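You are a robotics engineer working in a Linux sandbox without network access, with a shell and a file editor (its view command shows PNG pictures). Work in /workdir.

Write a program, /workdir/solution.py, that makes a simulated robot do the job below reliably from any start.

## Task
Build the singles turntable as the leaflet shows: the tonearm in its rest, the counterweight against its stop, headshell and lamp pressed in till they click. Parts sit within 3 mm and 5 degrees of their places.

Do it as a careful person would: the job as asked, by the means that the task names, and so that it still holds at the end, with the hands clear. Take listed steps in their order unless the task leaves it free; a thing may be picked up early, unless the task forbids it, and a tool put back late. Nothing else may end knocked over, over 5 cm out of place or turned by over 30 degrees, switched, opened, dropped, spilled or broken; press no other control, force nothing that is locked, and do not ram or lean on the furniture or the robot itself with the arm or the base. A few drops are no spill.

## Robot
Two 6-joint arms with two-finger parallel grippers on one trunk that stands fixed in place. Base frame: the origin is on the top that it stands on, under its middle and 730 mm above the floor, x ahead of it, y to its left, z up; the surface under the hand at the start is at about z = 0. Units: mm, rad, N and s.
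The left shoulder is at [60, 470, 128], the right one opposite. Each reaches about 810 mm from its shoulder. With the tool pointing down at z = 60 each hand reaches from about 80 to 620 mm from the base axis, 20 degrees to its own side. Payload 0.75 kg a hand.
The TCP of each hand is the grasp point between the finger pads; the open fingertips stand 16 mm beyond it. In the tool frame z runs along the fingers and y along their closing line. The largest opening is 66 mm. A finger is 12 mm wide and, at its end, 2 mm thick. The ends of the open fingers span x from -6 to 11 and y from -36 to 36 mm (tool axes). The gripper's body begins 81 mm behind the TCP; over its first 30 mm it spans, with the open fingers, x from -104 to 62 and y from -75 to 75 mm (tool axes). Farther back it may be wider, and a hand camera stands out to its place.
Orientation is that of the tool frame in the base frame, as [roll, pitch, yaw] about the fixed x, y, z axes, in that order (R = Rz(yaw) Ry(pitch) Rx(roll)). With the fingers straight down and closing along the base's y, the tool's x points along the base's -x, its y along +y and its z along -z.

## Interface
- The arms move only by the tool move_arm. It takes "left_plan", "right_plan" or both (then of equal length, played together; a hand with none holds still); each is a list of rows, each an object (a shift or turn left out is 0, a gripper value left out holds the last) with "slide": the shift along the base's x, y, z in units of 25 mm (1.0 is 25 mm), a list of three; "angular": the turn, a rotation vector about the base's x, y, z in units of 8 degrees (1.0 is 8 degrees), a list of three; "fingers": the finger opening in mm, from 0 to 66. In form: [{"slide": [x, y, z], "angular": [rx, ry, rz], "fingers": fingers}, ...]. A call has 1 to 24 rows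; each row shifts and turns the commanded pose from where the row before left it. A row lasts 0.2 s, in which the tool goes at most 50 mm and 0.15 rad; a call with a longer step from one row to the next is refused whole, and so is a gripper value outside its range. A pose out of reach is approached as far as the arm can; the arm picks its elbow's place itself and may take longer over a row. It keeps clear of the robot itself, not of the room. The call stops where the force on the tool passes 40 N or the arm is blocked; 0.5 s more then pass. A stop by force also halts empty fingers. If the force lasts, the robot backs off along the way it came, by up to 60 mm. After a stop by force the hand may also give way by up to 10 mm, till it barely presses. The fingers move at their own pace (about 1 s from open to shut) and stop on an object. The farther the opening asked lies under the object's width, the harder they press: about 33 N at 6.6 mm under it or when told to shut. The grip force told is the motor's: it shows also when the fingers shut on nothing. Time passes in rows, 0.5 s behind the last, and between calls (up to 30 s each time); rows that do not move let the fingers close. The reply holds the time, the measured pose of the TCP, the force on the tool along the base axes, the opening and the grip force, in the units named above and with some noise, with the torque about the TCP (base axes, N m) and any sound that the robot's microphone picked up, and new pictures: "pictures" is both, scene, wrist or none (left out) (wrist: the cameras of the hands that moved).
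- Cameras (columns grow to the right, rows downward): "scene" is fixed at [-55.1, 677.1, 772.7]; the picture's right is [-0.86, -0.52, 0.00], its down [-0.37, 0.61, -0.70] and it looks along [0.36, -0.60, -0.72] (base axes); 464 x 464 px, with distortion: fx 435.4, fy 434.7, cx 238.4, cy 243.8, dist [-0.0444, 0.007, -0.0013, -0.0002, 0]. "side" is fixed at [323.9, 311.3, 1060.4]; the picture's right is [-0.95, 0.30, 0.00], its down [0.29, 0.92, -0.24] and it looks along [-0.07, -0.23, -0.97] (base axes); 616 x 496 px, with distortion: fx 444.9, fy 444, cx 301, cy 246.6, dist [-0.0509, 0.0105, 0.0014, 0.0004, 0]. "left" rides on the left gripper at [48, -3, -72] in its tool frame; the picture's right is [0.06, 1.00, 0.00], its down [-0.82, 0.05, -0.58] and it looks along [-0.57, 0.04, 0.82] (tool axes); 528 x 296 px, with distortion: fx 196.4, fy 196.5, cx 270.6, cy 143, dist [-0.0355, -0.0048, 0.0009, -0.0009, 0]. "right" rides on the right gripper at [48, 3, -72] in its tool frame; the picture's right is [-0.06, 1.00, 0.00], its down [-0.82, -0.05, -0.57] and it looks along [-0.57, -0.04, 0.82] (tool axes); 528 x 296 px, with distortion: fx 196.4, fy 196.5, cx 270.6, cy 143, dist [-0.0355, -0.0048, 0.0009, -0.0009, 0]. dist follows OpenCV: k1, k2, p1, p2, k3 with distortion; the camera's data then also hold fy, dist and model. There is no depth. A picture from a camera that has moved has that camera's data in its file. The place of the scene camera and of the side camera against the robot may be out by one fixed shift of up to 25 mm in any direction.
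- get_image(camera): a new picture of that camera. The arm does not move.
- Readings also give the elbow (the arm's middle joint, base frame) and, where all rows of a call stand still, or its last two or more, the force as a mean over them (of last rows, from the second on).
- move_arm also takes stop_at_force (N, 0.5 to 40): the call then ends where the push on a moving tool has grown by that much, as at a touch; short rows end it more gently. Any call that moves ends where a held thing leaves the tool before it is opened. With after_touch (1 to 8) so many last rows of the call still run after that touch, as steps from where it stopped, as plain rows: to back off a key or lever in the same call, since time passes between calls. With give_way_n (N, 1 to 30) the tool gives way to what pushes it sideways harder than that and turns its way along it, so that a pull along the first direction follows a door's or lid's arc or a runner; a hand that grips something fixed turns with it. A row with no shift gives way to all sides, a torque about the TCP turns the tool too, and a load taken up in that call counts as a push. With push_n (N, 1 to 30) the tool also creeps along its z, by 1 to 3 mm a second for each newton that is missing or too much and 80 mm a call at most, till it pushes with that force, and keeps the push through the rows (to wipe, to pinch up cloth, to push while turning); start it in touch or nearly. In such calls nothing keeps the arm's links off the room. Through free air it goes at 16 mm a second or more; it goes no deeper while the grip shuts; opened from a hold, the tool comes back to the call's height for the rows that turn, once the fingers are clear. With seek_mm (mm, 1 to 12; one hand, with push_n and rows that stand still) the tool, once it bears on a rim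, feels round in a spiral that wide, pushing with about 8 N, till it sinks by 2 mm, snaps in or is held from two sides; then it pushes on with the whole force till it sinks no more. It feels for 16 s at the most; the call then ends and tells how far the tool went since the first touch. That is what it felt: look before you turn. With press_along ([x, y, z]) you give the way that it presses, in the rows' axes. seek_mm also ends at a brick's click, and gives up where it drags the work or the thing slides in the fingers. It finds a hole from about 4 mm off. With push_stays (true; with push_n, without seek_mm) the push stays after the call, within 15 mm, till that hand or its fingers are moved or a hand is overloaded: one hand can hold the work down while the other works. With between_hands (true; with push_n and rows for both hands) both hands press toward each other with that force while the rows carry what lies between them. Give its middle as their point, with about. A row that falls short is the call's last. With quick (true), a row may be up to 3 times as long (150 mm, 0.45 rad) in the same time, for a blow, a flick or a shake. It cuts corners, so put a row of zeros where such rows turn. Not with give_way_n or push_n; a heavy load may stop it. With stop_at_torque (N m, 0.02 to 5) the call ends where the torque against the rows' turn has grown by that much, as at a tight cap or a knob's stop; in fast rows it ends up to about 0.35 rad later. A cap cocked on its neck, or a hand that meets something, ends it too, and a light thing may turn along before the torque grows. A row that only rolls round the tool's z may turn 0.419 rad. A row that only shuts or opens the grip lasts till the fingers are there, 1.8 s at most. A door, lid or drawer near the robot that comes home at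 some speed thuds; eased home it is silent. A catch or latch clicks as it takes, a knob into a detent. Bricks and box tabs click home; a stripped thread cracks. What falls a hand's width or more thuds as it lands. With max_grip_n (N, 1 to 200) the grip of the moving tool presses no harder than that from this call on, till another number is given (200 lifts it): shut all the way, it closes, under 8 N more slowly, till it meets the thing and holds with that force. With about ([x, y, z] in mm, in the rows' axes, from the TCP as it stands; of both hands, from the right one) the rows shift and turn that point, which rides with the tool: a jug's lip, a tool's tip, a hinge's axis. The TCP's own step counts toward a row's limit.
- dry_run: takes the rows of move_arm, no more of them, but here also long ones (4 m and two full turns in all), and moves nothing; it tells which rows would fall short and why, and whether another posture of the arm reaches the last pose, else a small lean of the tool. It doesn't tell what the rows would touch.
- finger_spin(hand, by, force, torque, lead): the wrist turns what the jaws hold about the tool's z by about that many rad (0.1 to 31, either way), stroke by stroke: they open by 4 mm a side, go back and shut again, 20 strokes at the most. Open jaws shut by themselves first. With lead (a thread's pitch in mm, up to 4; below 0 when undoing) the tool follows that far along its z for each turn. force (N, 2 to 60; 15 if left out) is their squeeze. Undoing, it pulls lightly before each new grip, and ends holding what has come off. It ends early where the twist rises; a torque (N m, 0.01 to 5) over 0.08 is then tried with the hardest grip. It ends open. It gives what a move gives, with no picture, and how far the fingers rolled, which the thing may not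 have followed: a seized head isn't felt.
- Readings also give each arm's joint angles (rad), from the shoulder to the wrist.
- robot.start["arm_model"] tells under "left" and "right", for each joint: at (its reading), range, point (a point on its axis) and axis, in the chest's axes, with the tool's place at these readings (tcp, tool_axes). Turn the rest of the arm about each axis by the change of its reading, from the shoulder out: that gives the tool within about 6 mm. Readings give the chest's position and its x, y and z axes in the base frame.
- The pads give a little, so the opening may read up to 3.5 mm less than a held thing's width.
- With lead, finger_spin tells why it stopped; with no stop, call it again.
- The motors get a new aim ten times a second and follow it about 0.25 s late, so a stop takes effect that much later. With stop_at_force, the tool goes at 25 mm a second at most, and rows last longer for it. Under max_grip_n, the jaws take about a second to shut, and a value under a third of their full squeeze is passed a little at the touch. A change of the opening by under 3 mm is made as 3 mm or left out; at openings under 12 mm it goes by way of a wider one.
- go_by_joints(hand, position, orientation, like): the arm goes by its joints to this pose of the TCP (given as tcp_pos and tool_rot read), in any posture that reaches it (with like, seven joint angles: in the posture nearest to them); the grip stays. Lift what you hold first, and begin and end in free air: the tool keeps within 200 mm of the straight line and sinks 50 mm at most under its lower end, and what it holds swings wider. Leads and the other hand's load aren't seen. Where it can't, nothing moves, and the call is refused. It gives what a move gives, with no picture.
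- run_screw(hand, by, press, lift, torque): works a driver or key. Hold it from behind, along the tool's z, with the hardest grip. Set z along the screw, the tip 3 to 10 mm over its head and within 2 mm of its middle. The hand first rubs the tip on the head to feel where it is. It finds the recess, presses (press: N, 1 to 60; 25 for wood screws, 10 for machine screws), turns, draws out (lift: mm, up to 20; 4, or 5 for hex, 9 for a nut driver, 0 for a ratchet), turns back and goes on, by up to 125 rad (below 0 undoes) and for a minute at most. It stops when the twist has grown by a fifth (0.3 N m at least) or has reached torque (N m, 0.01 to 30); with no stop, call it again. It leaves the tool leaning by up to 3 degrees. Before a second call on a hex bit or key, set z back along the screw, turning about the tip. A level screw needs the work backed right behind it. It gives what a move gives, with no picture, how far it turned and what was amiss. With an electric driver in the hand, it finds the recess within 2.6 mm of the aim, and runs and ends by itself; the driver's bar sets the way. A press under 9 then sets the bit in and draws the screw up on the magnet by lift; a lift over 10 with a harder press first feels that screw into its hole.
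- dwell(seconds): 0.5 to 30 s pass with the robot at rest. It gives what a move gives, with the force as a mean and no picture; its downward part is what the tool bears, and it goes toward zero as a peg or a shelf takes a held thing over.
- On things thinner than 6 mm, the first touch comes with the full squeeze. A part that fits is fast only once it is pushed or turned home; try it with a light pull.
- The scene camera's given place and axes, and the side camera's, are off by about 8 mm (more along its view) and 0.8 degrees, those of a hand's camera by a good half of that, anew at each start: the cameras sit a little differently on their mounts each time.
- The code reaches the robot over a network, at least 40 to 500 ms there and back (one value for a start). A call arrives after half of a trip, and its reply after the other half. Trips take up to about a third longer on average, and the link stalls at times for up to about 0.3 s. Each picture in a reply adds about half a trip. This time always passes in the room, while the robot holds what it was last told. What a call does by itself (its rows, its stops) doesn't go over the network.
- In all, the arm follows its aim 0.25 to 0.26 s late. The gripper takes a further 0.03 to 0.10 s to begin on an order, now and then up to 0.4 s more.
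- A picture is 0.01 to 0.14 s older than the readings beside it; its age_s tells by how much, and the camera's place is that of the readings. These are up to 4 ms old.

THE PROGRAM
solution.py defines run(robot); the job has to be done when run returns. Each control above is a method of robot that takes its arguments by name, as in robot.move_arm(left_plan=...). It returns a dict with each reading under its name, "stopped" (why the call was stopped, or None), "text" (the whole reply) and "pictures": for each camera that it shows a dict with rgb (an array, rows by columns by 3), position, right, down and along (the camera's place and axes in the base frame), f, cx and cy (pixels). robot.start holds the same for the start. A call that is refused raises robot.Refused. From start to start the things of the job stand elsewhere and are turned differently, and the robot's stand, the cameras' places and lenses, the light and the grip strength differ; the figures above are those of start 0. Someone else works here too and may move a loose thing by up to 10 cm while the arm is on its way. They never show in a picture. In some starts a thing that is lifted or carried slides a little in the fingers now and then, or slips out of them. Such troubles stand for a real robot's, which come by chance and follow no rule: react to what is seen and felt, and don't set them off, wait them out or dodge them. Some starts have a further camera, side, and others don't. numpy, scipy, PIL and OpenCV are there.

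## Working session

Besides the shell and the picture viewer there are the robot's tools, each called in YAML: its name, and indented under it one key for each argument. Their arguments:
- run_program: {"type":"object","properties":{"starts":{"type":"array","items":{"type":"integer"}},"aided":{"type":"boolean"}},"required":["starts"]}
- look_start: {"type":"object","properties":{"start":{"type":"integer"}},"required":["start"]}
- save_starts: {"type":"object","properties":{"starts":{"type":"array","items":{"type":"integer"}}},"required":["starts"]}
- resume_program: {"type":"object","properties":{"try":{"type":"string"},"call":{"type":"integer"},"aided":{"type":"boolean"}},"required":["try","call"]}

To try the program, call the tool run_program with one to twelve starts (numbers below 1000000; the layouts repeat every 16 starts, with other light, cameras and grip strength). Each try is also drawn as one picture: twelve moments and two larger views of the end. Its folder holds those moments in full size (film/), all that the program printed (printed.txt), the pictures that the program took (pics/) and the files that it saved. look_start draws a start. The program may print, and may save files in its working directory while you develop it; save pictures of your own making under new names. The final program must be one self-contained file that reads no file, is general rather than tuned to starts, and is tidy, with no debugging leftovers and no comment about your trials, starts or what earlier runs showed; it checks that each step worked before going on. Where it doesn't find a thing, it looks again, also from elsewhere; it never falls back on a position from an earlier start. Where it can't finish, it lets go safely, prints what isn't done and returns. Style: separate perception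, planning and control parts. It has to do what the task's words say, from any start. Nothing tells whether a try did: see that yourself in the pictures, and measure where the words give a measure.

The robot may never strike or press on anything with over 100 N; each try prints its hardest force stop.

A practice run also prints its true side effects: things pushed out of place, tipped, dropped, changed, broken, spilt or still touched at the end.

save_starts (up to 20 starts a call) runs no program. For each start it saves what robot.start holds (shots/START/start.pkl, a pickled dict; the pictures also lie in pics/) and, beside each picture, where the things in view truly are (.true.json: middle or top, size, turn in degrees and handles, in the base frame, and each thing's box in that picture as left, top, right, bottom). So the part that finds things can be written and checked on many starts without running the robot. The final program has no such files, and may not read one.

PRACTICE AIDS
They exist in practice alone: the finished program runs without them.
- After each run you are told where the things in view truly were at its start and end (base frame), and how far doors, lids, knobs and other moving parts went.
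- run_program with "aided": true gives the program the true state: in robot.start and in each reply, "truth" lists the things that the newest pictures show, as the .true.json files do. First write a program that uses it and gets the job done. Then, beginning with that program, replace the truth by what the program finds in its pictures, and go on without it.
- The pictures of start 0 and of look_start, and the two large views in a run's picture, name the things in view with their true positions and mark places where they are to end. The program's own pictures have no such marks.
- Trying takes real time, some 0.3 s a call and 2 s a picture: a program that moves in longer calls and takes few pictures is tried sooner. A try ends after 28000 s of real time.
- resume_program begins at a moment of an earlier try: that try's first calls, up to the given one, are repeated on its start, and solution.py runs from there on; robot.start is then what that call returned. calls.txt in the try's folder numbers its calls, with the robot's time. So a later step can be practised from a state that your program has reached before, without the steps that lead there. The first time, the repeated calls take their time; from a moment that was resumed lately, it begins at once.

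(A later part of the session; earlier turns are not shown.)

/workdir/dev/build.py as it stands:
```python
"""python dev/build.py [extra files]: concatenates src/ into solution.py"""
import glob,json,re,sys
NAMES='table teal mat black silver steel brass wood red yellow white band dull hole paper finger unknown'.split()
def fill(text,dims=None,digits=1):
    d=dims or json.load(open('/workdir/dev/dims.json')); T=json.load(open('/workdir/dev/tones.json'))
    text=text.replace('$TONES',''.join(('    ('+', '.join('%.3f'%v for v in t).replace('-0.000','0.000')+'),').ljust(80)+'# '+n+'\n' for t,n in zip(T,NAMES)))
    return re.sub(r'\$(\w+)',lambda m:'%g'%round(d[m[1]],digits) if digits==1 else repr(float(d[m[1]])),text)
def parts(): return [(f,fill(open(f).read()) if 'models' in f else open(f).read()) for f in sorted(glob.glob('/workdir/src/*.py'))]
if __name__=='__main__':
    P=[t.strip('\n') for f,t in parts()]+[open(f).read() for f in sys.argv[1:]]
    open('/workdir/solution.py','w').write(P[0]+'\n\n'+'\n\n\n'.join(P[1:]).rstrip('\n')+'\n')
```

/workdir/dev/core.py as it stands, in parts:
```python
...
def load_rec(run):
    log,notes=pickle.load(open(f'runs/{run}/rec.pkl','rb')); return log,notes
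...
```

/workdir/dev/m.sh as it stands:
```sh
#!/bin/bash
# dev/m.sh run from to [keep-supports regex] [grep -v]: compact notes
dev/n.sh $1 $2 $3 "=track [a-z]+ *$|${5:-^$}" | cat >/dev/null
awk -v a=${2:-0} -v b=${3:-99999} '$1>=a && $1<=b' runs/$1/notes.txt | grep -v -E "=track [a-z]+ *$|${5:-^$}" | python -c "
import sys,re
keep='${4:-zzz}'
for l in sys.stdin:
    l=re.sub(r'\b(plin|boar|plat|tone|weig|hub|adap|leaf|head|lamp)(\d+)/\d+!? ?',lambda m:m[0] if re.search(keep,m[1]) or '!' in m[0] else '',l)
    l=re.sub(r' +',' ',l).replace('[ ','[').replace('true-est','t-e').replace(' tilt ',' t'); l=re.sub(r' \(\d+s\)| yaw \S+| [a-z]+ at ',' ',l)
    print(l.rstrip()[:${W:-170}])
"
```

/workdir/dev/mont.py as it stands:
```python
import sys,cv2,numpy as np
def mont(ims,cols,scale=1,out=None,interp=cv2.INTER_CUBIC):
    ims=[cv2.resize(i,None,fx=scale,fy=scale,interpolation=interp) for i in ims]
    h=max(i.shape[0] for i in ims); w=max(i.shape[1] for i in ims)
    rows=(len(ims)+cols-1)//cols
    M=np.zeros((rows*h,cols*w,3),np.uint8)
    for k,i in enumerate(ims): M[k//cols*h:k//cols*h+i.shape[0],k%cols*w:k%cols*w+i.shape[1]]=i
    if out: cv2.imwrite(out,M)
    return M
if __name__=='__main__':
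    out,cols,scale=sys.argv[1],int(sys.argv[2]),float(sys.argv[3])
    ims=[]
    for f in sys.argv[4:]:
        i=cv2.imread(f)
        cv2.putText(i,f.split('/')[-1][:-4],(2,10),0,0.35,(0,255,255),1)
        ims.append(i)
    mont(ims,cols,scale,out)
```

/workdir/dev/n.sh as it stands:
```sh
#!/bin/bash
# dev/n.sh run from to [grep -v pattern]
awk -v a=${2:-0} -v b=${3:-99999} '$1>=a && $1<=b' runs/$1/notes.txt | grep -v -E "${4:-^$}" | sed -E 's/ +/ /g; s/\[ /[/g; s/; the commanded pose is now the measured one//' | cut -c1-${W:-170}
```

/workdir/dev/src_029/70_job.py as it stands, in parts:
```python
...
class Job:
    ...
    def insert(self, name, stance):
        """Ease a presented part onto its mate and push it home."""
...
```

```bash
cd /workdir && grep -n "fit lamp" runs/031_start1002/notes.txt | head -3; W=200 dev/m.sh 031_start1002 0 480 'lamp' "=observe|=look |=sight|=gap" | grep -v "^ *[0-9]* *=\?\(look_at\|look_around\|travel\|slide\)" | head -230
```

```text
405: 313 fit lamp (913s)
485: 362 fit lamp (1072s)
528: 390 fit lamp (1193s)
 2 survey
 24 fit hub
 24 locate hub
 30 =locate hub [369.7 -180.1 35.5] t28.5 t-e [-5.7 5.1 0.5] t28
 30 =sits hub False aside 353.6 short -25.5 t28.5 [369.7 -180.1 35.5] t28.5 t-e [-5.7 5.1 0.5] t28
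 30 take hub
 30 =choose_grip hub <right w50 d8 lean8 op66 c0.4>
 30 grasp hub
 35 =home_in right 1.02
 36 =grasp hub [13.2 0. 40. ] gap 48.2
 38 =take hub [369.8 -179.6 79.5] t28.9 t-e [-5.8 4.6 -0.5] t28
 38 =make_ready hub <right w50 d8 lean20 op66 c3.9>
 38 present hub
 44 =home_in right 0.47 6s
 44 =present hub aside 0.3 short 29.6 t0.3
 44 insert hub
 46 =press right 4N aside 0.9 short 25.3 t1.4 gap 48.2 7s
 51 =home_in right 0.71 12s
 53 =press right 4N aside 2.7 short 26.1 t2.3 gap 48.2 8s
 57 =home_in right 0.90 9s
 59 =press right 4N aside 2.1 short 2.5 t3.0 gap 48.2 7s
 61 =push right 7N off [0.7 0.6 3.4] [0.9 -0.4 -0.1] F[-1.5, -5.7, -2.0] aside 1.2 short 6.1 t2.1
 62 =insert hub aside 1.4 short 6.0 t2.1
 62 release hub
 65 =release hub aside 0.2 short 0.8 t0.1
 65 =sits hub True aside 0.2 short 0.8 t0.1 [237.4 137. 62.7] t0.1 t-e [-7.4 3. -1.7] t0
 65 fit platter
 65 locate platter
 71 =locate platter [339. 371. 10.6] t0.4 t-e [-9. 5. 1.4] t0
 71 =sits platter False aside 255.3 short -56.1 t0.4 [339. 371. 10.6] t0.4 t-e [-9. 5. 1.4] t0
 71 take platter
 71 =choose_grip platter <left w40.3 d11 lean0 op58 c0.0>
 71 grasp platter
 77 =home_in left 0.50
 78 =grasp platter [1.6 0. 29.7] gap 39.8
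 80 =track platter [1.7 2.8 30. ]
 80 =take platter [337.3 374.5 53.1] t1.0 t-e [-7.3 3.5 0.9] t0
 80 =make_ready platter <left w40.3 d11 lean0 op58 c0.3>
 80 present platter
 87 =home_in left 1.70 8s
 87 =present platter aside 0.3 short 36.3 t0.4
 87 insert platter
 89 =press left 4N aside 1.0 short 4.7 t0.4 gap 39.8 10s
 91 =push left 7N off [0.1 0.2 -0.2] [-0.1 -0.1 0. ] F[2.7, -4.4, 6.0] aside 0.4 short 4.2 t0.5
 92 =insert platter aside 0.4 short 4.2 t0.5
 92 release platter
 95 =release platter aside 0.2 short -0.7 t0.3
 95 =sits platter True aside 0.2 short -0.7 t0.3 [236.6 138.7 66.5] t0.9 t-e [-6.6 1.3 -0.5] t0
 95 fit adapter
 95 locate adapter
 101 =locate adapter [73.7 -119.5 7.6] t0.9 t-e [-4.7 2.5 0.4] t0
 101 =sits adapter False aside 304.3 short -85.3 t2.0 [73.7 -119.5 7.6] t0.9 t-e [-4.7 2.5 0.4] t0
 101 take adapter
 101 =choose_grip adapter <left w37 d13 lean10 op55 c2.5> 16s
 101 grasp adapter
 117 UNABLE home_in left : the left hand does not come to rest where it should
 119 fit adapter
 119 locate plinth
 124 =locate plinth [230.3 97.5 53.4] t0.0 t-e [-5.3 2.5 0.6] t0
 124 locate adapter
 131 =locate adapter [73.5 -119. 7.6] t1.0 t-e [-4.5 2. 0.4] t0
 131 =sits adapter False aside 304.8 short -83.3 t1.7 [73.5 -119. 7.6] t1.0 t-e [-4.5 2. 0.4] t0
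 131 take adapter
 131 =choose_grip adapter <left w37 d13 lean20 op55 c2.5> 20s
 131 grasp adapter
 146 =home_in left 5.93 13s
 147 >> row 1 (left hand): the force on the tool passed its 40 N (the readings are from after the stop) stops so far: 1, the 40 N
 148 >> stops so far: 1, the 40 N
 149 >> stops so far: 1, the 40 N
 150 >> stops so far: 1, the 40 N
 150 UNABLE grasp adapter : the fingers have not got hold of the adapter
 150 fit adapter
 150 locate plinth
 151 >> stops so far: 1, the 40 N
 153 >> stops so far: 1, the 40 N
 154 =locate plinth [231.1 98.3 53.3] t0.0 t-e [-6.1 1.7 0.7] t0
 154 locate adapter
 155 >> stops so far: 1, the 40 N
 156 >> stops so far: 1, the 40 N
 158 >> stops so far: 1, the 40 N
 159 =locate adapter [73.9 -121.3 7.3] t0.5 t-e [-3.9 2.3 0.7] t0
 159 =sits adapter False aside 307.6 short -82.7 t1.0 [73.9 -121.3 7.3] t0.5 t-e [-3.9 2.3 0.7] t0
 159 take adapter
 159 =choose_grip adapter <right w37 d13 lean20 op55 c1.8> 19s
 159 grasp adapter
 160 >> stops so far: 1, the 40 N
 161 >> stops so far: 1, the 40 N
 163 >> stops so far: 1, the 40 N
 164 =track board [253.9 -244.1 0.1]
 165 >> stops so far: 1, the 40 N
 166 >> stops so far: 1, the 40 N
 166 =home_in right 1.03
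 167 >> stops so far: 1, the 40 N
 167 =grasp adapter [-0.7 0. 18.6] gap 36.4
 168 >> stops so far: 1, the 40 N
 169 =take adapter [72. -118.6 50.8] t0.8 t-e [-4. 2.6 -1.8] t0
 169 =make_ready adapter <right w37 d13 lean20 op55 c5.4>
 169 present adapter
 170 >> stops so far: 1, the 40 N
 171 look_across adapter
 172 >> stops so far: 1, the 40 N
 174 >> stops so far: 1, the 40 N
 174 =look_across adapter [239.5 142.4 128.7] t3.1 t-e [-6.5 1.6 -1.7] t1
 175 >> stops so far: 1, the 40 N
 177 >> stops so far: 1, the 40 N
 178 >> stops so far: 1, the 40 N
 179 >> stops so far: 1, the 40 N
 180 >> stops so far: 1, the 40 N
 180 =home_in right 0.99 9s
 180 =present adapter aside 0.9 short 23.2 t0.1
 180 insert adapter
 181 >> stops so far: 1, the 40 N
 182 >> stops so far: 1, the 40 N
 182 =press right 4N aside 0.5 short 1.1 t1.1 gap 36.4 7s
 184 >> stops so far: 1, the 40 N
 184 =push right 7N off [-0.5 -2.2 0. ] [-0.2 -0. 0.3] F[-5.7, -14.2, -2.1] aside 2.9 short 1.1 t0.1 6s
 185 >> stops so far: 1, the 40 N
 185 =insert adapter aside 3.2 short 1.3 t0.3
 185 release adapter
 186 >> stops so far: 1, the 40 N
 187 >> stops so far: 1, the 40 N
 188 =release adapter aside 0.5 short -1.9 t0.2
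 188 =sits adapter True aside 0.5 short -1.9 t0.2 [235.8 138.7 85.8] t0.4 t-e [-5.8 1.3 0.2] t0
 188 fit tonearm
 188 locate tonearm
 189 >> stops so far: 1, the 40 N
 191 >> stops so far: 1, the 40 N
 192 >> stops so far: 1, the 40 N
 193 =locate tonearm [270. -319.1 44.3] t1.3 t-e [-3. 5.1 0.7] t90
 193 =sits tonearm False aside 313.1 short -47.7 t1.3 [270. -319.1 44.3] t1.3 t-e [-3. 5.1 0.7] t90
 193 take tonearm
 193 =choose_grip tonearm <right w25.8 d4 lean0 op44 c0.0>
 193 grasp tonearm
 194 >> stops so far: 1, the 40 N
 195 >> stops so far: 1, the 40 N
 196 >> stops so far: 1, the 40 N
 198 >> stops so far: 1, the 40 N
 200 >> stops so far: 1, the 40 N
 200 =home_in right 1.03
 201 >> stops so far: 1, the 40 N
 201 =grasp tonearm [1.4 0. 24.8] gap 25.2
 202 >> stops so far: 1, the 40 N
 203 =take tonearm [269.6 -318.7 89.8] t0.7 t-e [-2.6 4.7 -0.8] t90
 203 =make_ready tonearm <right w25.8 d4 lean0 op44 c0.4>
 203 present tonearm
 204 >> stops so far: 1, the 40 N
 206 >> stops so far: 1, the 40 N
 208 >> stops so far: 1, the 40 N
 209 >> stops so far: 1, the 40 N
 210 >> stops so far: 1, the 40 N
 210 =home_in right 1.50 9s
 210 =present tonearm aside 0.5 short 21.5 t0.2
 210 insert tonearm
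 211 >> stops so far: 1, the 40 N
 212 >> stops so far: 1, the 40 N
 212 =press right 4N aside 1.3 short 18.4 t0.3 gap 25.2 8s
 214 >> stops so far: 1, the 40 N
 215 >> stops so far: 1, the 40 N
 216 >> stops so far: 1, the 40 N
 217 >> stops so far: 1, the 40 N
 217 =home_in right 1.06 8s
 218 >> stops so far: 1, the 40 N
 219 >> stops so far: 1, the 40 N
 219 =press right 4N aside 4.6 short 20.7 t0.8 gap 25.2 12s
 220 UNABLE insert tonearm : the tonearm has shifted in the fingers
 221 >> stops so far: 1, the 40 N
 221 =withdraw tonearm aside 7.9 short 34.5 t6.7
 221 fit tonearm
 221 locate plinth
 222 >> stops so far: 1, the 40 N
 223 >> stops so far: 1, the 40 N
 224 >> stops so far: 1, the 40 N
 226 >> stops so far: 1, the 40 N
 227 =track board [255.4 -246. -0. ]
 227 =locate plinth [230.9 97.4 53.4] t0.0 t-e [-5.9 2.6 0.6] t0
 227 =make_ready tonearm <right w25.8 d4 lean7 op44 c0.3>
 227 present tonearm
 228 >> stops so far: 1, the 40 N
 229 >> stops so far: 1, the 40 N
 230 >> stops so far: 1, the 40 N
 231 look_across tonearm
 232 >> stops so far: 1, the 40 N
 233 >> stops so far: 1, the 40 N
 235 >> stops so far: 1, the 40 N
 236 >> stops so far: 1, the 40 N
 236 =look_across tonearm [265.1 -5.4 133.9] t3.0 t-e [-5.1 3.4 -1.9] t88
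 237 >> stops so far: 1, the 40 N
 239 >> stops so far: 1, the 40 N
 240 >> stops so far: 1, the 40 N
 240 =home_in right 0.50
 240 =present tonearm aside 0.4 short 23.2 t0.1
 240 insert tonearm
 241 >> stops so far: 1, the 40 N
 242 >> stops so far: 1, the 40 N
 242 =press right 4N aside 0.9 short 0.1 t0.2 gap 25.2 5s
 244 >> stops so far: 1, the 40 N
 244 =push right 7N off [-0.8 0.1 -0.1] [0. -0.1 0.2] F[-1.4, 0.0, 3.9] aside 1.8 short 0.9 t1.1
 245 >> stops so far: 1, the 40 N
 245 =insert tonearm aside 1.8 short 1.0 t1.1
 245 release tonearm
 246 >> stops so far: 1, the 40 N
 247 >> stops so far: 1, the 40 N
 248 =release tonearm aside 0.3 short -0.5 t0.2
 248 =sits tonearm True aside 0.3 short -0.5 t0.2 [262.3 -8. 91.4] t0.2 t-e [-5.3 3. -0.4] t90
 248 fit weight
 248 locate weight
 249 >> stops so far: 1, the 40 N
 250 >> stops so far: 1, the 40 N
 252 >> stops so far: 1, the 40 N
 253 >> stops so far: 1, the 40 N
 254 =locate weight [324.9 -249.2 32.8] t95.2 t-e [-5.9 4.2 -0.8] t90
 254 =sits weight False aside 251.6 short -6.6 t5.3 [324.9 -249.2 32.8] t95.2 t-e [-5.9 4.2 -0.8] t90
 254 take weight
 254 =choose_grip weight <right w31.5 d8 lean0 op50 c0.0>
 254 grasp weight
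 255 >> stops so far: 1, the 40 N
 256 >> stops so far: 1, the 40 N
 258 >> stops so far: 1, the 40 N
 260 >> stops so far: 1, the 40 N
 261 >> stops so far: 1, the 40 N
 261 =home_in right 1.05
 262 >> stops so far: 1, the 40 N
 262 =grasp weight [1.3 0. 5.7] gap 30.5
 263 >> stops so far: 1, the 40 N
 264 =take weight [324.2 -249.5 74. ] t91.8 t-e [-5.2 4.5 -0. ] t90
 264 =make_ready weight <right w31.5 d8 lean15 op50 c0.6>
 264 present weight
 265 >> stops so far: 1, the 40 N
 267 >> stops so far: 1, the 40 N
 269 >> stops so far: 1, the 40 N
```

```bash
cd /workdir && W=200 dev/m.sh 031_start1002 313 900 'lamp' "=observe|=look |=sight|=gap|>> stops so far|=sits|=locate plinth|locate plinth" | head -200; cat dev/hooks.py
```

```text
 313 =release headshell aside 0.1 short 0.1 t0.0
 313 fit lamp
 313 locate lamp
 314 >> stops so far: 1, the 40 N
 315 >> stops so far: 1, the 40 N
 317 >> stops so far: 1, the 40 N
 318 =locate lamp [219.4 -173.1 23.8] t91.2 t-e [-5.4 4.1 -0.8] t90
 318 take lamp
 318 =choose_grip lamp <left w14 d13 lean40 op23 c7.4> 30s
 318 grasp lamp
 319 >> stops so far: 1, the 40 N
 320 >> stops so far: 1, the 40 N
 321 >> stops so far: 1, the 40 N
 322 >> stops so far: 1, the 40 N
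 324 >> stops so far: 1, the 40 N
 326 >> stops so far: 1, the 40 N
 327 >> stops so far: 1, the 40 N
 328 >> stops so far: 1, the 40 N
 329 >> stops so far: 1, the 40 N
 330 >> stops so far: 1, the 40 N
 331 >> stops so far: 1, the 40 N
 332 >> stops so far: 1, the 40 N
 333 >> stops so far: 1, the 40 N
 333 =home_in left 3.71 17s
 334 >> stops so far: 1, the 40 N
 334 =grasp lamp [-13.6 0. 30.8] gap 13.7
 335 >> stops so far: 1, the 40 N
 336 =track board [255.3 -249.3 -0.3]
 336 =track lamp [-18.4 -1.2 33.1]
 336 =take lamp [213.8 -178.2 70.9] t89.7 t-e [-4.8 0.2 -1.9] t89
 336 =make_ready lamp <left w14 d13 lean50 op32 c6.6>
 336 present lamp
 337 >> stops so far: 1, the 40 N
 338 >> stops so far: 1, the 40 N
 339 look_across lamp
 340 >> stops so far: 1, the 40 N
 341 >> stops so far: 1, the 40 N
 343 >> stops so far: 1, the 40 N
 344 >> stops so far: 1, the 40 N
 344 =look_across lamp [134.3 64. 99.4] t0.6 t-e [-7.3 1. -2.4] t3
 345 >> stops so far: 1, the 40 N
 346 =track lamp [-12. -0.2 47.8]
 347 >> stops so far: 1, the 40 N
 349 >> stops so far: 1, the 40 N
 350 >> stops so far: 1, the 40 N
 351 >> stops so far: 1, the 40 N
 352 >> stops so far: 1, the 40 N
 352 =home_in left 0.55 9s
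 352 =present lamp aside 0.4 short 12.5 t0.1
 352 insert lamp
 353 >> stops so far: 1, the 40 N
 354 >> stops so far: 1, the 40 N
 354 =press left 4N aside 2.1 short -3.9 t0.4 gap 13.7
 356 >> stops so far: 1, the 40 N
 356 =push left 6N off [-1.7 0.3 0. ] [-0.2 0.1 0.4] F[-1.5, -1.8, 3.2] aside 3.2 short -3.5 t2.2
 357 >> stops so far: 1, the 40 N
 357 =push left 9N off [-1.6 0.7 -0.4] [0.1 0.1 0.3] F[-1.4, -1.8, 8.0] aside 3.4 short -4.1 t2.4
 358 >> stops so far: 1, the 40 N
 358 =push left 12N off [-1.6 0.7 0.1] [0.2 0. -0. ] F[-2.3, -0.8, 14.4] aside 3.4 short -4.0 t2.4
 359 >> stops so far: 1, the 40 N
 359 =insert lamp aside 3.4 short -4.0 t2.4
 359 release lamp
 360 >> stops so far: 1, the 40 N
 361 >> stops so far: 1, the 40 N
 362 =track lamp [-97.3 -33.5 29.7]
 362 UNABLE release lamp : the lamp does not seem to sit right
 362 fit lamp
 363 >> stops so far: 1, the 40 N
 364 >> stops so far: 1, the 40 N
 365 =track lamp [-97. -33.1 24.6]
 366 >> stops so far: 1, the 40 N
 367 >> stops so far: 1, the 40 N
 368 >> stops so far: 1, the 40 N
 369 locate lamp
 370 >> stops so far: 1, the 40 N
 371 >> stops so far: 1, the 40 N
 373 >> stops so far: 1, the 40 N
 374 >> stops so far: 1, the 40 N
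 376 >> stops so far: 1, the 40 N
 377 >> stops so far: 1, the 40 N
 379 >> stops so far: 1, the 40 N
 380 =locate lamp [51.4 89.8 9.9] t92.6 t-e [-5.4 2.2 -1.9] t90
 380 take lamp
 380 =choose_grip lamp <left w14 d13 lean15 op32 c1.9> 31s
 380 grasp lamp
 381 >> stops so far: 1, the 40 N
 382 >> stops so far: 1, the 40 N
 384 >> stops so far: 1, the 40 N
 386 >> stops so far: 1, the 40 N
 387 >> row 2 (left hand): the force on the tool passed its 44 N (the readings are from after the stop) stops so far: 2, the 44 N
 388 >> stops so far: 2, the 44 N
 388 UNABLE home_in left : the left arm has not got to where it was sent (stopped in row 2 (left hand): the force on the tool passed its 44 N (the readings are from after the stop); the commanded pose
 389 >> stops so far: 2, the 44 N
 390 >> stops so far: 2, the 44 N
 390 fit lamp
 391 >> stops so far: 2, the 44 N
 392 >> stops so far: 2, the 44 N
 394 >> stops so far: 2, the 44 N
 395 >> stops so far: 2, the 44 N
 396 locate lamp
 397 >> stops so far: 2, the 44 N
 399 >> stops so far: 2, the 44 N
 400 =locate lamp [51.4 89.7 9.3] t92.4 t-e [-5.4 2.3 -1.3] t90
 400 take lamp
 400 =choose_grip lamp <left w14 d13 lean15 op32 c2.6> 29s
 400 grasp lamp
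 401 >> stops so far: 2, the 44 N
 402 >> stops so far: 2, the 44 N
 403 >> stops so far: 2, the 44 N
 405 >> stops so far: 2, the 44 N
 407 >> row 9 (left hand): the force on the tool passed its 44 N (the readings are from after the stop) stops so far: 3, the 44 N
 408 >> stops so far: 3, the 44 N
 408 UNABLE home_in left : the left arm has not got to where it was sent (stopped in row 9 (left hand): the force on the tool passed its 44 N (the readings are from after the stop); the commanded pose
 409 >> stops so far: 3, the 44 N
 410 >> stops so far: 3, the 44 N
 410 fit lamp
 411 >> stops so far: 3, the 44 N
 412 >> stops so far: 3, the 44 N
 414 >> stops so far: 3, the 44 N
 415 >> stops so far: 3, the 44 N
 416 locate lamp
 417 >> stops so far: 3, the 44 N
 419 >> stops so far: 3, the 44 N
 420 =locate lamp [51.3 89.8 9.4] t92.4 t-e [-5.3 2.2 -1.4] t90
 420 take lamp
 420 =choose_grip lamp <left w14 d13 lean25 op23 c12.8> 58s
 420 grasp lamp
 421 >> stops so far: 3, the 44 N
 422 >> stops so far: 3, the 44 N
 423 >> stops so far: 3, the 44 N
 425 >> stops so far: 3, the 44 N
 427 >> row 8 (left hand): the force on the tool passed its 40 N (the readings are from after the stop) stops so far: 4, the 44 N
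 428 >> stops so far: 4, the 44 N
 428 UNABLE home_in left : the left arm has not got to where it was sent (stopped in row 8 (left hand): the force on the tool passed its 40 N (the readings are from after the stop); the commanded pose
 429 >> stops so far: 4, the 44 N
 430 >> stops so far: 4, the 44 N
 430 fit lamp
 431 >> stops so far: 4, the 44 N
 432 >> stops so far: 4, the 44 N
 433 =track lamp [26.8 89.5 13.6]
 434 >> stops so far: 4, the 44 N
 435 >> stops so far: 4, the 44 N
 436 >> stops so far: 4, the 44 N
 437 locate lamp
 438 >> stops so far: 4, the 44 N
 440 >> stops so far: 4, the 44 N
 441 =locate lamp [50.1 80.5 8.2] t88.9 t-e [-5.1 3.5 -0.2] t90
 441 take lamp
 441 =choose_grip lamp <left w14 d13 lean18 op23 c13.7> 57s
 441 grasp lamp
 442 >> stops so far: 4, the 44 N
 443 >> stops so far: 4, the 44 N
 445 >> stops so far: 4, the 44 N
 447 >> row 7 (left hand): the force on the tool passed its 42 N (the readings are from after the stop) stops so far: 5, the 44 N
 448 >> stops so far: 5, the 44 N
 448 UNABLE home_in left : the left arm has not got to where it was sent (stopped in row 7 (left hand): the force on the tool passed its 42 N (the readings are from after the stop); the commanded pose
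 449 >> stops so far: 5, the 44 N
 450 >> stops so far: 5, the 44 N
 450 fit lamp
 451 >> stops so far: 5, the 44 N
 452 >> stops so far: 5, the 44 N
 454 >> stops so far: 5, the 44 N
 455 >> stops so far: 5, the 44 N
 456 =track lamp [27. 91. 7.2]
 456 locate lamp
 457 >> stops so far: 5, the 44 N
 459 >> stops so far: 5, the 44 N
 460 =locate lamp [51.1 85.4 8.8] t91.4 t-e [-6.1 2.6 -0.8] t90
 460 take lamp
 460 =choose_grip lamp <left w14 d13 lean25 op23 c16.6> 62s
 460 grasp lamp
 461 >> stops so far: 5, the 44 N
 462 >> stops so far: 5, the 44 N
 463 >> stops so far: 5, the 44 N
 465 >> stops so far: 5, the 44 N
 467 >> stops so far: 5, the 44 N
 468 >> stops so far: 5, the 44 N
 469 >> row 5 (left hand): the force on the tool passed its 46 N (the readings are from after the stop) stops so far: 6, the 46 N
 470 >> stops so far: 6, the 46 N
 470 UNABLE home_in left : the left arm has not got to where it was sent (stopped in row 5 (left hand): the force on the tool passed its 46 N (the readings are from after the stop); the commanded pose
 471 >> stops so far: 6, the 46 N
 472 >> stops so far: 6, the 46 N
 472 fit lamp
 473 >> stops so far: 6, the 46 N
 474 >> stops so far: 6, the 46 N
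 476 >> stops so far: 6, the 46 N
 477 >> stops so far: 6, the 46 N
 478 locate lamp
 479 >> stops so far: 6, the 46 N
 481 >> stops so far: 6, the 46 N
 482 =locate lamp [51. 85.8 9.2] t92.8 t-e [-6. 2.2 -1.2] t90
 482 take lamp
 482 =choose_grip lamp <left w47 d13 lean15 op65 c2.4> 63s
 482 grasp lamp
 483 >> stops so far: 6, the 46 N
 484 >> stops so far: 6, the 46 N
 486 >> stops so far: 6, the 46 N
 488 >> stops so far: 6, the 46 N
 489 >> stops so far: 6, the 46 N
 490 >> row 1 (left hand): the force on the tool passed its 40 N (the readings are from after the stop) stops so far: 7, the 46 N
def _mis(a,r): return _short(JOB.misfit(a[1])) if a[1] in JOB.world.parent else ''
def _arm(a,r):
    h=a[1]; W=JOB.world; n=W.children(h)
    return f'{a[3]}N '+(_mis((0,n[0]),0) if n else str(JOB.motion.tool(h)(FINGERTIP)))+f' gap {a[0].gap(h)}'
def _push(a,r):
    h=a[1]; W=JOB.world; L=a[0].linkages[h]; d=L.pose(a[2]).step_to(L.pose(a[0].angles(h))); n=W.children(h)
    return f'{np.linalg.norm(a[3]):.0f}N off {d[:3]} {np.degrees(d[3:])} F{a[0].reply[h+"_ft_force"]} '+(_mis((0,n[0]),0) if n else '')
_survey=Scout.survey; Scout.survey=lambda s: None if s.world.parent else _survey(s)
_trace(Scout,'survey',True); _trace(Job,'fit',True); _trace(Scout,'locate',True,lambda a,r:_where(a[1])); _trace(Scout,'look_across',True,lambda a,r:_where(a[1]))
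for _n in ('take','hand_over','put_down','poke'): _trace(Job,_n,True,lambda a,r:_where(a[1]))
_trace(Job,'grasp',True,lambda a,r:f'gap {JOB.arms.gap(a[2].hand)}'); _trace(Job,'make_ready')
for _n in ('present','insert','glide','release'): _trace(Job,_n,True,_mis)
_trace(Job,'withdraw',False,_mis)
_trace(Job,'sits',False,lambda a,r:_mis(a,r)+' '+_where(a[1]))
for _n in ('press',): _trace(Arms,_n,False,_arm)
_trace(Motion,'advance',False,lambda a,r:_mis((0,JOB.world.children(a[1])[0]),0)+f' F{a[0].arms.reply[a[1]+"_ft_force"]}')
_trace(Arms,'push',False,_push)
_trace(Scout,'look',False,_held); _trace(Motion,'home_in',False,lambda a,r:'%.2f'%np.linalg.norm(a[0].tool(a[1])(a[4])-a[2](a[4]),axis=1).max()); _trace(globals(),'sight'); _trace(globals(),'choose_grip'); _trace(globals(),'track')
for _n in ('fit','present'): _snapping(Job,_n)
_trace(Job,'review',True,lambda a,r:str(a[1] in JOB.seated))
```

```bash
cd /workdir && cat dev/core.py | head -80; cat > dev/f1.py <<'E'
# dev/f1.py run from to : forces and poses
import sys; sys.path.insert(0,'/workdir/dev')
from core import *
run=sys.argv[1]; log,_=load_rec(run)
for c in range(int(sys.argv[2]),int(sys.argv[3])+1):
    n,k,r=log[c]
    if n=='get_image' or not isinstance(r,dict) or not r: continue
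    h=k.get('hand') or ('left' if 'left_plan' in k else 'right')
    print(c,n[:4],h[0],'tcp',r[h+'_tcp_pos'],'F',r[h+'_ft_force'],'T',r[h+'_ft_torque'],'q',np.round(np.array(r[h+'_joint angles'])[[0,1,3,4,5,6]],3).tolist(),'gap',r[h+'_finger_gap'],(r['stopped'] or '')[:30])
E
export OMP_NUM_THREADS=1 OPENBLAS_NUM_THREADS=1; python dev/f1.py 031_start1002 101 118; python dev/f1.py 031_start1002 131 150;  python dev/f1.py 031_start1002 319 335; python dev/f1.py 031_start1002 381 389; python dev/f1.py 031_start1002 405 408;
```

```text
import pickle,glob,sys,os,json,time
sys.path.insert(0,'/workdir/dev')
import build
from mont import mont
for _f,_t in build.parts(): exec(compile(_t,_f,'exec'))
np.set_printoptions(precision=2,suppress=True,linewidth=200)
def toolpose(r,h): return Pose(Rotation.from_euler('xyz',r[h+'_tool_rot']).as_matrix(),r[h+'_tcp_pos'])
TRUE={'spoked platter':'platter','spindle hub':'hub','tonearm':'tonearm','centre adapter':'adapter','counterweight':'weight','headshell':'headshell','stylus lamp':'lamp','turntable plinth':'plinth','parts board':'board','turntable leaflet':'leaflet'}
def truth(start):
    out={}
    for f in glob.glob(f'/workdir/shots/{start%16}/pics/*.true.json'):
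        for t in json.load(open(f))['things']: out[TRUE[t['name']]]=t
    return out
def draw(pic,things,cam,scale=2,crop=None,label=''):
    e=Edges(pic,things,cam,range(len(things)),3,2.5)
    im=cv2.resize(pic.smooth[:,:,::-1].astype(np.uint8),None,fx=scale,fy=scale,interpolation=cv2.INTER_CUBIC)
    for i,u in enumerate(e.pixel):
        cv2.circle(im,tuple(np.round((u+.5)*scale-.5).astype(int)),1 if scale>1.9 else 0,(255,0,255) if e.sides[i,0]!=e.sides[i,1] else (255,120,0),-1)
    if crop is not None:
        x,y,w,h=crop; x=int(np.clip(x-w/2,0,pic.size[0]-w)*scale); y=int(np.clip(y-h/2,0,pic.size[1]-h)*scale); im=im[y:y+int(h*scale),x:x+int(w*scale)].copy()
    cv2.putText(im,label,(2,12),0,0.45,(0,255,255))
    return im
def load_views(run,start):
    st=pickle.load(open(f'shots/{start%16}/start.pkl','rb')); L=pickle.load(open(f'runs/{run}/log.pkl','rb'))
    K={h:Linkage(st['arm_model'][h],Pose(np.array(st['chest axes']).T,st['chest position'])) for h in HANDS}
    V=[]; M={h:[] for h in HANDS}
    for tag,r in L:
        for h in HANDS:
            if h in r['pictures']:
                pic=Picture(r['pictures'][h]); M[h].append(toolpose(r,h).inv@pic.told)
                v=View(h,pic,{g:Posture(K[g].solve(toolpose(r,g),K[g].angles(r[g+'_joint angles'])),r[g+'_finger_gap']) for g in HANDS}); v.tag=tag; V.append(v)
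    return World(K,{h:(M[h][0] if M[h] else Pose()) for h in HANDS}),V
def show(W,views,out='pics/m.png',cols=3,scale=1,name=None,size=(130,110)):
    ims=[]
    for v in views:
        C=W.camera(v); crop=None if name is None else (*v.picture.project(C.inv(W.pose(name,v)(SHAPES[name].centre))),*size)
        ims.append(draw(v.picture,list(W.scene(v).values()),C,scale,crop,getattr(v,'tag','')[:22]))
    return mont(ims,cols,1,out) if out else ims
def load_rec(run):
    log,notes=pickle.load(open(f'runs/{run}/rec.pkl','rb')); return log,notes
def rec_views(run):
    log,_=load_rec(run); st=log[0][2]
    class R:
        start=st; Refused=ValueError
        def go_by_joints(**k): raise ValueError
    A=Arms(R); M={h:A.told[h].inv@Picture(st['pictures'][h]).told for h in HANDS}; V=[]
    for i,(n,k,r) in enumerate(log[1:],1):
        if isinstance(r,tuple): continue
        if 'left_tcp_pos' in r: A._read(r)
        for h in HANDS:
            if h in r.get('pictures',{}): v=View(h,Picture(r['pictures'][h]),A.postures); v.tag=str(i); v.call=i; V.append(v)
    return World(A.linkages,M),V
def load_snap(run,call):
    class U(pickle.Unpickler):
        def persistent_load(s,n): return globals().get(n)
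    S=U(open(f'runs/{run}/snap{call}.pkl','rb')).load(); vars(S[0]['world']).setdefault('shunned',{h:[] for h in HANDS}); return S
class End(BaseException): pass
def replay(run,call,until=10**9):
    """A Job at a snapshot, with a robot that gives the recorded replies (skipping to the next call of the kind asked)."""
    S,extra=load_snap(run,call); log,_=load_rec(run)
    class R:
        Refused=ValueError; i=call
        def __getattr__(s,n):
            def g(**k):
                if n=='get_image':
                    j=next(j for j in range(R.i+1,len(log)) if log[j][0]==n)
                    for m in range(R.i+1,j):
                        if isinstance(log[m][2],dict): J.arms._read(log[m][2])
                    R.i=j
                elif log[R.i+1][0]!='get_image': R.i+=1
                else: return J.arms.reply
                if R.i>until: raise End
                return log[R.i][2]
            return g
    J=Job.__new__(Job); vars(J).update(S); J.arms.robot=R(); J.R=R; J.log=log
    return J,extra
def views_at(J,calls):
    """Recorded views at some calls."""
    V=[]
    for c in calls:
102 move r tcp [303.5, -388.4, 215.0] F [1.5, 1.4, -4.9] T [0.13, -0.19, -0.03] q [0.272, -0.346, 1.97, 0.065, 1.504, -0.283] gap 66.1 
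103 move r tcp [290.0, -469.4, 238.8] F [1.2, 1.0, -4.9] T [0.08, -0.22, 0.02] q [0.003, -0.424, 1.953, -0.002, 1.616, 0.003] gap 66.1 
104 move l tcp [303.4, 46.2, 200.2] F [-6.2, 10.0, -4.1] T [0.19, 0.0, -0.04] q [1.021, 0.449, 1.033, 0.072, 1.63, 1.333] gap 58.8 
105 move l tcp [85.9, -103.7, 77.5] F [0.6, -10.7, 2.2] T [0.2, 0.1, 0.02] q [1.489, 0.833, 0.773, 0.108, 1.475, 1.932] gap 58.8 
106 move l tcp [86.0, -103.9, 76.2] F [0.4, -7.5, 1.8] T [0.06, 0.03, 0.03] q [1.489, 0.833, 0.777, 0.108, 1.471, 1.93] gap 54.6 
108 move l tcp [81.7, -105.3, 38.0] F [0.9, -2.9, 4.0] T [0.23, -0.06, 0.01] q [1.496, 0.869, 0.836, 0.112, 1.386, 1.927] gap 54.6 
110 move l tcp [80.0, -105.8, 22.6] F [1.2, 4.4, 12.3] T [0.32, -0.03, -0.02] q [1.497, 0.894, 0.841, 0.117, 1.365, 1.923] gap 53.8 
111 move l tcp [80.3, -106.7, 23.0] F [1.1, 12.0, 12.4] T [0.34, 0.25, -0.11] q [1.497, 0.892, 0.843, 0.113, 1.358, 1.922] gap 56.0 
112 move l tcp [80.2, -107.2, 23.0] F [1.9, 8.1, 15.4] T [0.83, 0.22, -0.2] q [1.501, 0.899, 0.829, 0.106, 1.37, 1.927] gap 56.0 
113 move l tcp [76.4, -109.7, 22.9] F [1.5, -1.9, 19.6] T [0.83, 0.28, -0.17] q [1.504, 0.897, 0.831, 0.115, 1.356, 1.927] gap 55.7 
114 move l tcp [76.6, -109.6, 22.8] F [2.9, -5.0, 20.7] T [0.83, 0.4, -0.13] q [1.501, 0.899, 0.829, 0.12, 1.358, 1.927] gap 55.7 
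115 move l tcp [77.5, -107.0, 22.7] F [0.1, 17.5, 18.9] T [0.43, 0.25, -0.12] q [1.501, 0.89, 0.846, 0.119, 1.354, 1.922] gap 56.3 
116 move l tcp [78.1, -108.0, 22.7] F [1.6, -1.2, 24.7] T [1.03, 0.43, -0.21] q [1.499, 0.895, 0.836, 0.119, 1.361, 1.922] gap 56.3 
117 move l tcp [78.1, -108.2, 22.7] F [2.2, -0.3, 26.5] T [1.15, 0.42, -0.23] q [1.501, 0.897, 0.833, 0.117, 1.363, 1.923] gap 56.6 
118 move l tcp [78.1, -108.1, 22.7] F [1.2, 0.2, 27.0] T [1.13, 0.4, -0.19] q [1.501, 0.897, 0.833, 0.117, 1.363, 1.923] gap 56.3 
132 move r tcp [302.7, -387.5, 214.3] F [0.8, 0.5, -5.2] T [0.11, -0.21, -0.01] q [0.276, -0.346, 1.972, 0.066, 1.506, -0.283] gap 66.1 
133 move r tcp [290.4, -469.3, 239.3] F [0.9, 0.7, -3.8] T [0.08, -0.14, -0.01] q [0.005, -0.428, 1.953, -0.002, 1.613, 0.002] gap 66.1 
134 move l tcp [301.0, 43.9, 189.3] F [-5.0, 8.0, -2.8] T [0.26, 0.07, -0.04] q [0.977, 0.41, 1.143, 0.194, 1.518, -0.887] gap 54.6 
135 move l tcp [86.6, -105.8, 64.9] F [0.6, -2.7, 3.5] T [0.24, -0.03, -0.07] q [1.429, 0.799, 0.899, 0.283, 1.349, -1.323] gap 54.6 
137 move l tcp [76.3, -112.8, 37.1] F [0.6, -2.1, 3.3] T [0.23, -0.04, -0.02] q [1.449, 0.846, 0.908, 0.29, 1.288, -1.323] gap 54.6 
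139 move l tcp [71.6, -118.1, 23.6] F [0.2, 13.9, 7.0] T [0.54, 0.03, -0.15] q [1.457, 0.878, 0.892, 0.291, 1.265, -1.323] gap 55.4 
140 move l tcp [71.3, -118.2, 23.7] F [1.6, 12.1, 9.4] T [0.29, 0.11, -0.07] q [1.457, 0.869, 0.911, 0.298, 1.246, -1.326] gap 54.9 
141 move l tcp [71.4, -118.2, 23.7] F [3.6, -0.7, 17.0] T [0.9, 0.09, -0.32] q [1.459, 0.876, 0.897, 0.29, 1.26, -1.321] gap 56.0 
142 move l tcp [70.9, -116.7, 23.4] F [5.0, 1.7, 20.6] T [1.04, 0.14, -0.3] q [1.457, 0.871, 0.906, 0.295, 1.26, -1.326] gap 56.3 
143 move l tcp [71.1, -117.1, 23.3] F [3.3, 14.2, 19.3] T [1.04, 0.3, -0.37] q [1.457, 0.878, 0.894, 0.295, 1.271, -1.321] gap 56.6 
144 move l tcp [66.1, -120.4, 23.7] F [0.6, 9.4, 16.3] T [0.55, 0.09, -0.12] q [1.466, 0.874, 0.901, 0.298, 1.246, -1.323] gap 55.2 
145 move l tcp [71.5, -116.6, 23.5] F [2.9, 23.9, 18.3] T [0.45, 0.17, -0.13] q [1.457, 0.871, 0.906, 0.295, 1.26, -1.326] gap 56.3 
146 move l tcp [71.5, -116.6, 23.4] F [3.0, 24.7, 21.0] T [0.68, 0.21, -0.21] q [1.457, 0.874, 0.899, 0.295, 1.265, -1.323] gap 56.3 
147 move l tcp [71.4, -117.9, 23.4] F [0.6, -4.2, 0.2] T [-0.14, 0.01, 0.08] q [1.456, 0.873, 0.906, 0.298, 1.253, -1.311] gap 52.1 stopped in row 1 (left hand): 
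148 go_b l tcp [70.3, -117.4, 23.4] F [0.9, -3.6, -0.8] T [0.22, 0.11, -0.04] q [1.457, 0.873, 0.906, 0.298, 1.257, -1.311] gap 52.1 
149 move l tcp [70.9, -118.0, 23.6] F [-1.1, 2.9, -1.0] T [-0.22, 0.01, 0.04] q [1.457, 0.873, 0.906, 0.297, 1.253, -1.311] gap 55.2 
150 move l tcp [88.0, -104.9, 70.2] F [-0.3, -0.1, -4.1] T [-0.22, 0.04, 0.02] q [1.424, 0.794, 0.894, 0.29, 1.365, -1.309] gap 55.2 
319 move r tcp [289.0, -470.2, 237.3] F [4.2, 0.9, 1.2] T [-0.08, -0.22, -0.02] q [0.0, -0.424, 1.96, -0.002, 1.614, -0.005] gap 66.1 
320 move l tcp [335.3, -11.7, 160.7] F [-5.0, 7.8, -2.1] T [0.22, 0.1, -0.08] q [0.939, 0.41, 1.319, 0.38, 1.007, -0.723] gap 55.2 
321 move l tcp [220.5, -133.9, 75.0] F [1.4, -1.7, 2.8] T [0.21, 0.0, -0.14] q [1.201, 0.674, 1.213, 0.531, 0.752, -0.986] gap 55.2 
322 move l tcp [219.9, -133.8, 74.3] F [0.6, -0.7, 2.7] T [0.07, -0.04, -0.03] q [1.201, 0.674, 1.215, 0.534, 0.752, -0.988] gap 23.2 
324 move l tcp [215.7, -154.3, 49.2] F [-3.5, 12.1, 0.3] T [0.19, 0.19, -0.13] q [1.222, 0.77, 1.124, 0.522, 0.733, -0.962] gap 23.2 
326 move l tcp [212.2, -170.4, 41.0] F [-6.2, 18.8, 5.9] T [-0.05, -0.1, 0.19] q [1.239, 0.833, 1.038, 0.504, 0.735, -0.923] gap 22.7 
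327 move l tcp [213.8, -168.5, 35.4] F [-5.0, 16.4, 5.7] T [-0.12, 0.0, 0.13] q [1.237, 0.834, 1.054, 0.504, 0.723, -0.925] gap 22.7 
328 move l tcp [214.0, -167.6, 35.2] F [-3.1, 13.1, 6.7] T [0.27, 0.11, -0.14] q [1.234, 0.836, 1.051, 0.511, 0.733, -0.935] gap 23.2 
329 move l tcp [213.9, -167.9, 35.3] F [-2.7, 12.4, 7.1] T [0.21, 0.15, -0.18] q [1.237, 0.836, 1.045, 0.497, 0.735, -0.918] gap 23.2 
330 move l tcp [214.2, -168.9, 35.2] F [-6.1, 21.3, 8.4] T [-0.13, -0.01, 0.1] q [1.236, 0.838, 1.045, 0.506, 0.73, -0.923] gap 22.7 
331 move l tcp [213.4, -169.0, 35.5] F [-3.6, 14.4, 9.3] T [0.22, 0.22, -0.18] q [1.236, 0.834, 1.054, 0.513, 0.719, -0.932] gap 23.2 
332 move l tcp [213.5, -169.2, 35.5] F [-2.9, 15.1, 8.1] T [0.09, 0.14, -0.08] q [1.236, 0.84, 1.042, 0.508, 0.735, -0.927] gap 23.2 
333 move l tcp [212.9, -168.5, 35.4] F [-1.9, 11.4, 11.7] T [0.13, 0.13, -0.14] q [1.236, 0.834, 1.054, 0.517, 0.726, -0.932] gap 23.2 
334 move l tcp [209.5, -169.7, 35.3] F [-4.0, 15.4, 10.9] T [-0.02, 0.06, 0.03] q [1.241, 0.836, 1.051, 0.518, 0.728, -0.932] gap 13.7 
335 move l tcp [208.1, -169.7, 80.0] F [-0.8, 0.0, -5.4] T [-0.17, -0.03, 0.09] q [1.244, 0.785, 0.99, 0.452, 0.827, -0.85] gap 13.7 
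381 move l tcp [57.7, 112.6, 66.0] F [-1.5, 6.1, -0.9] T [-0.19, -0.07, -0.01] q [1.538, 0.017, 2.142, 0.103, 0.77, 1.023] gap 65.5 
382 move l tcp [57.7, 112.3, 66.2] F [-0.1, 5.1, 0.1] T [-0.09, -0.03, -0.02] q [1.538, 0.017, 2.142, 0.103, 0.77, 1.023] gap 31.6 
384 move l tcp [53.2, 105.4, 33.8] F [0.6, -1.7, 3.9] T [0.29, -0.02, -0.06] q [1.55, 0.106, 2.157, 0.117, 0.667, 1.019] gap 31.6 
386 move l tcp [50.7, 98.6, 24.0] F [3.2, 18.7, 29.7] T [1.12, 0.04, -0.15] q [1.557, 0.143, 2.149, 0.126, 0.63, 1.012] gap 33.6 
387 move l tcp [51.4, 99.1, 23.8] F [0.3, 3.9, 6.9] T [0.05, 0.06, 0.01] q [1.555, 0.143, 2.15, 0.124, 0.628, 1.012] gap 31.9 stopped in row 2 (left hand): 
388 go_b l tcp [51.2, 98.3, 24.3] F [-0.8, 0.6, -0.7] T [-0.25, 0.02, 0.06] q [1.557, 0.143, 2.149, 0.12, 0.627, 1.019] gap 34.7 
389 move l tcp [51.1, 98.2, 24.3] F [0.0, -4.2, -0.3] T [0.26, 0.01, -0.06] q [1.557, 0.143, 2.149, 0.122, 0.627, 1.016] gap 31.9 
405 move l tcp [39.6, 103.0, 34.3] F [0.0, -1.9, 4.4] T [0.2, -0.03, -0.07] q [1.593, 0.112, 2.149, 0.096, 0.665, -2.049] gap 31.9 
407 move l tcp [38.4, 100.9, 24.0] F [1.3, 2.9, 4.6] T [-0.04, -0.02, 0.05] q [1.6, 0.14, 2.152, 0.093, 0.632, -2.037] gap 32.2 stopped in row 9 (left hand): 
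408 go_b l tcp [38.0, 99.8, 24.2] F [0.2, -2.5, 0.4] T [0.1, -0.01, -0.03] q [1.6, 0.14, 2.152, 0.096, 0.627, -2.039] gap 35.0 
```

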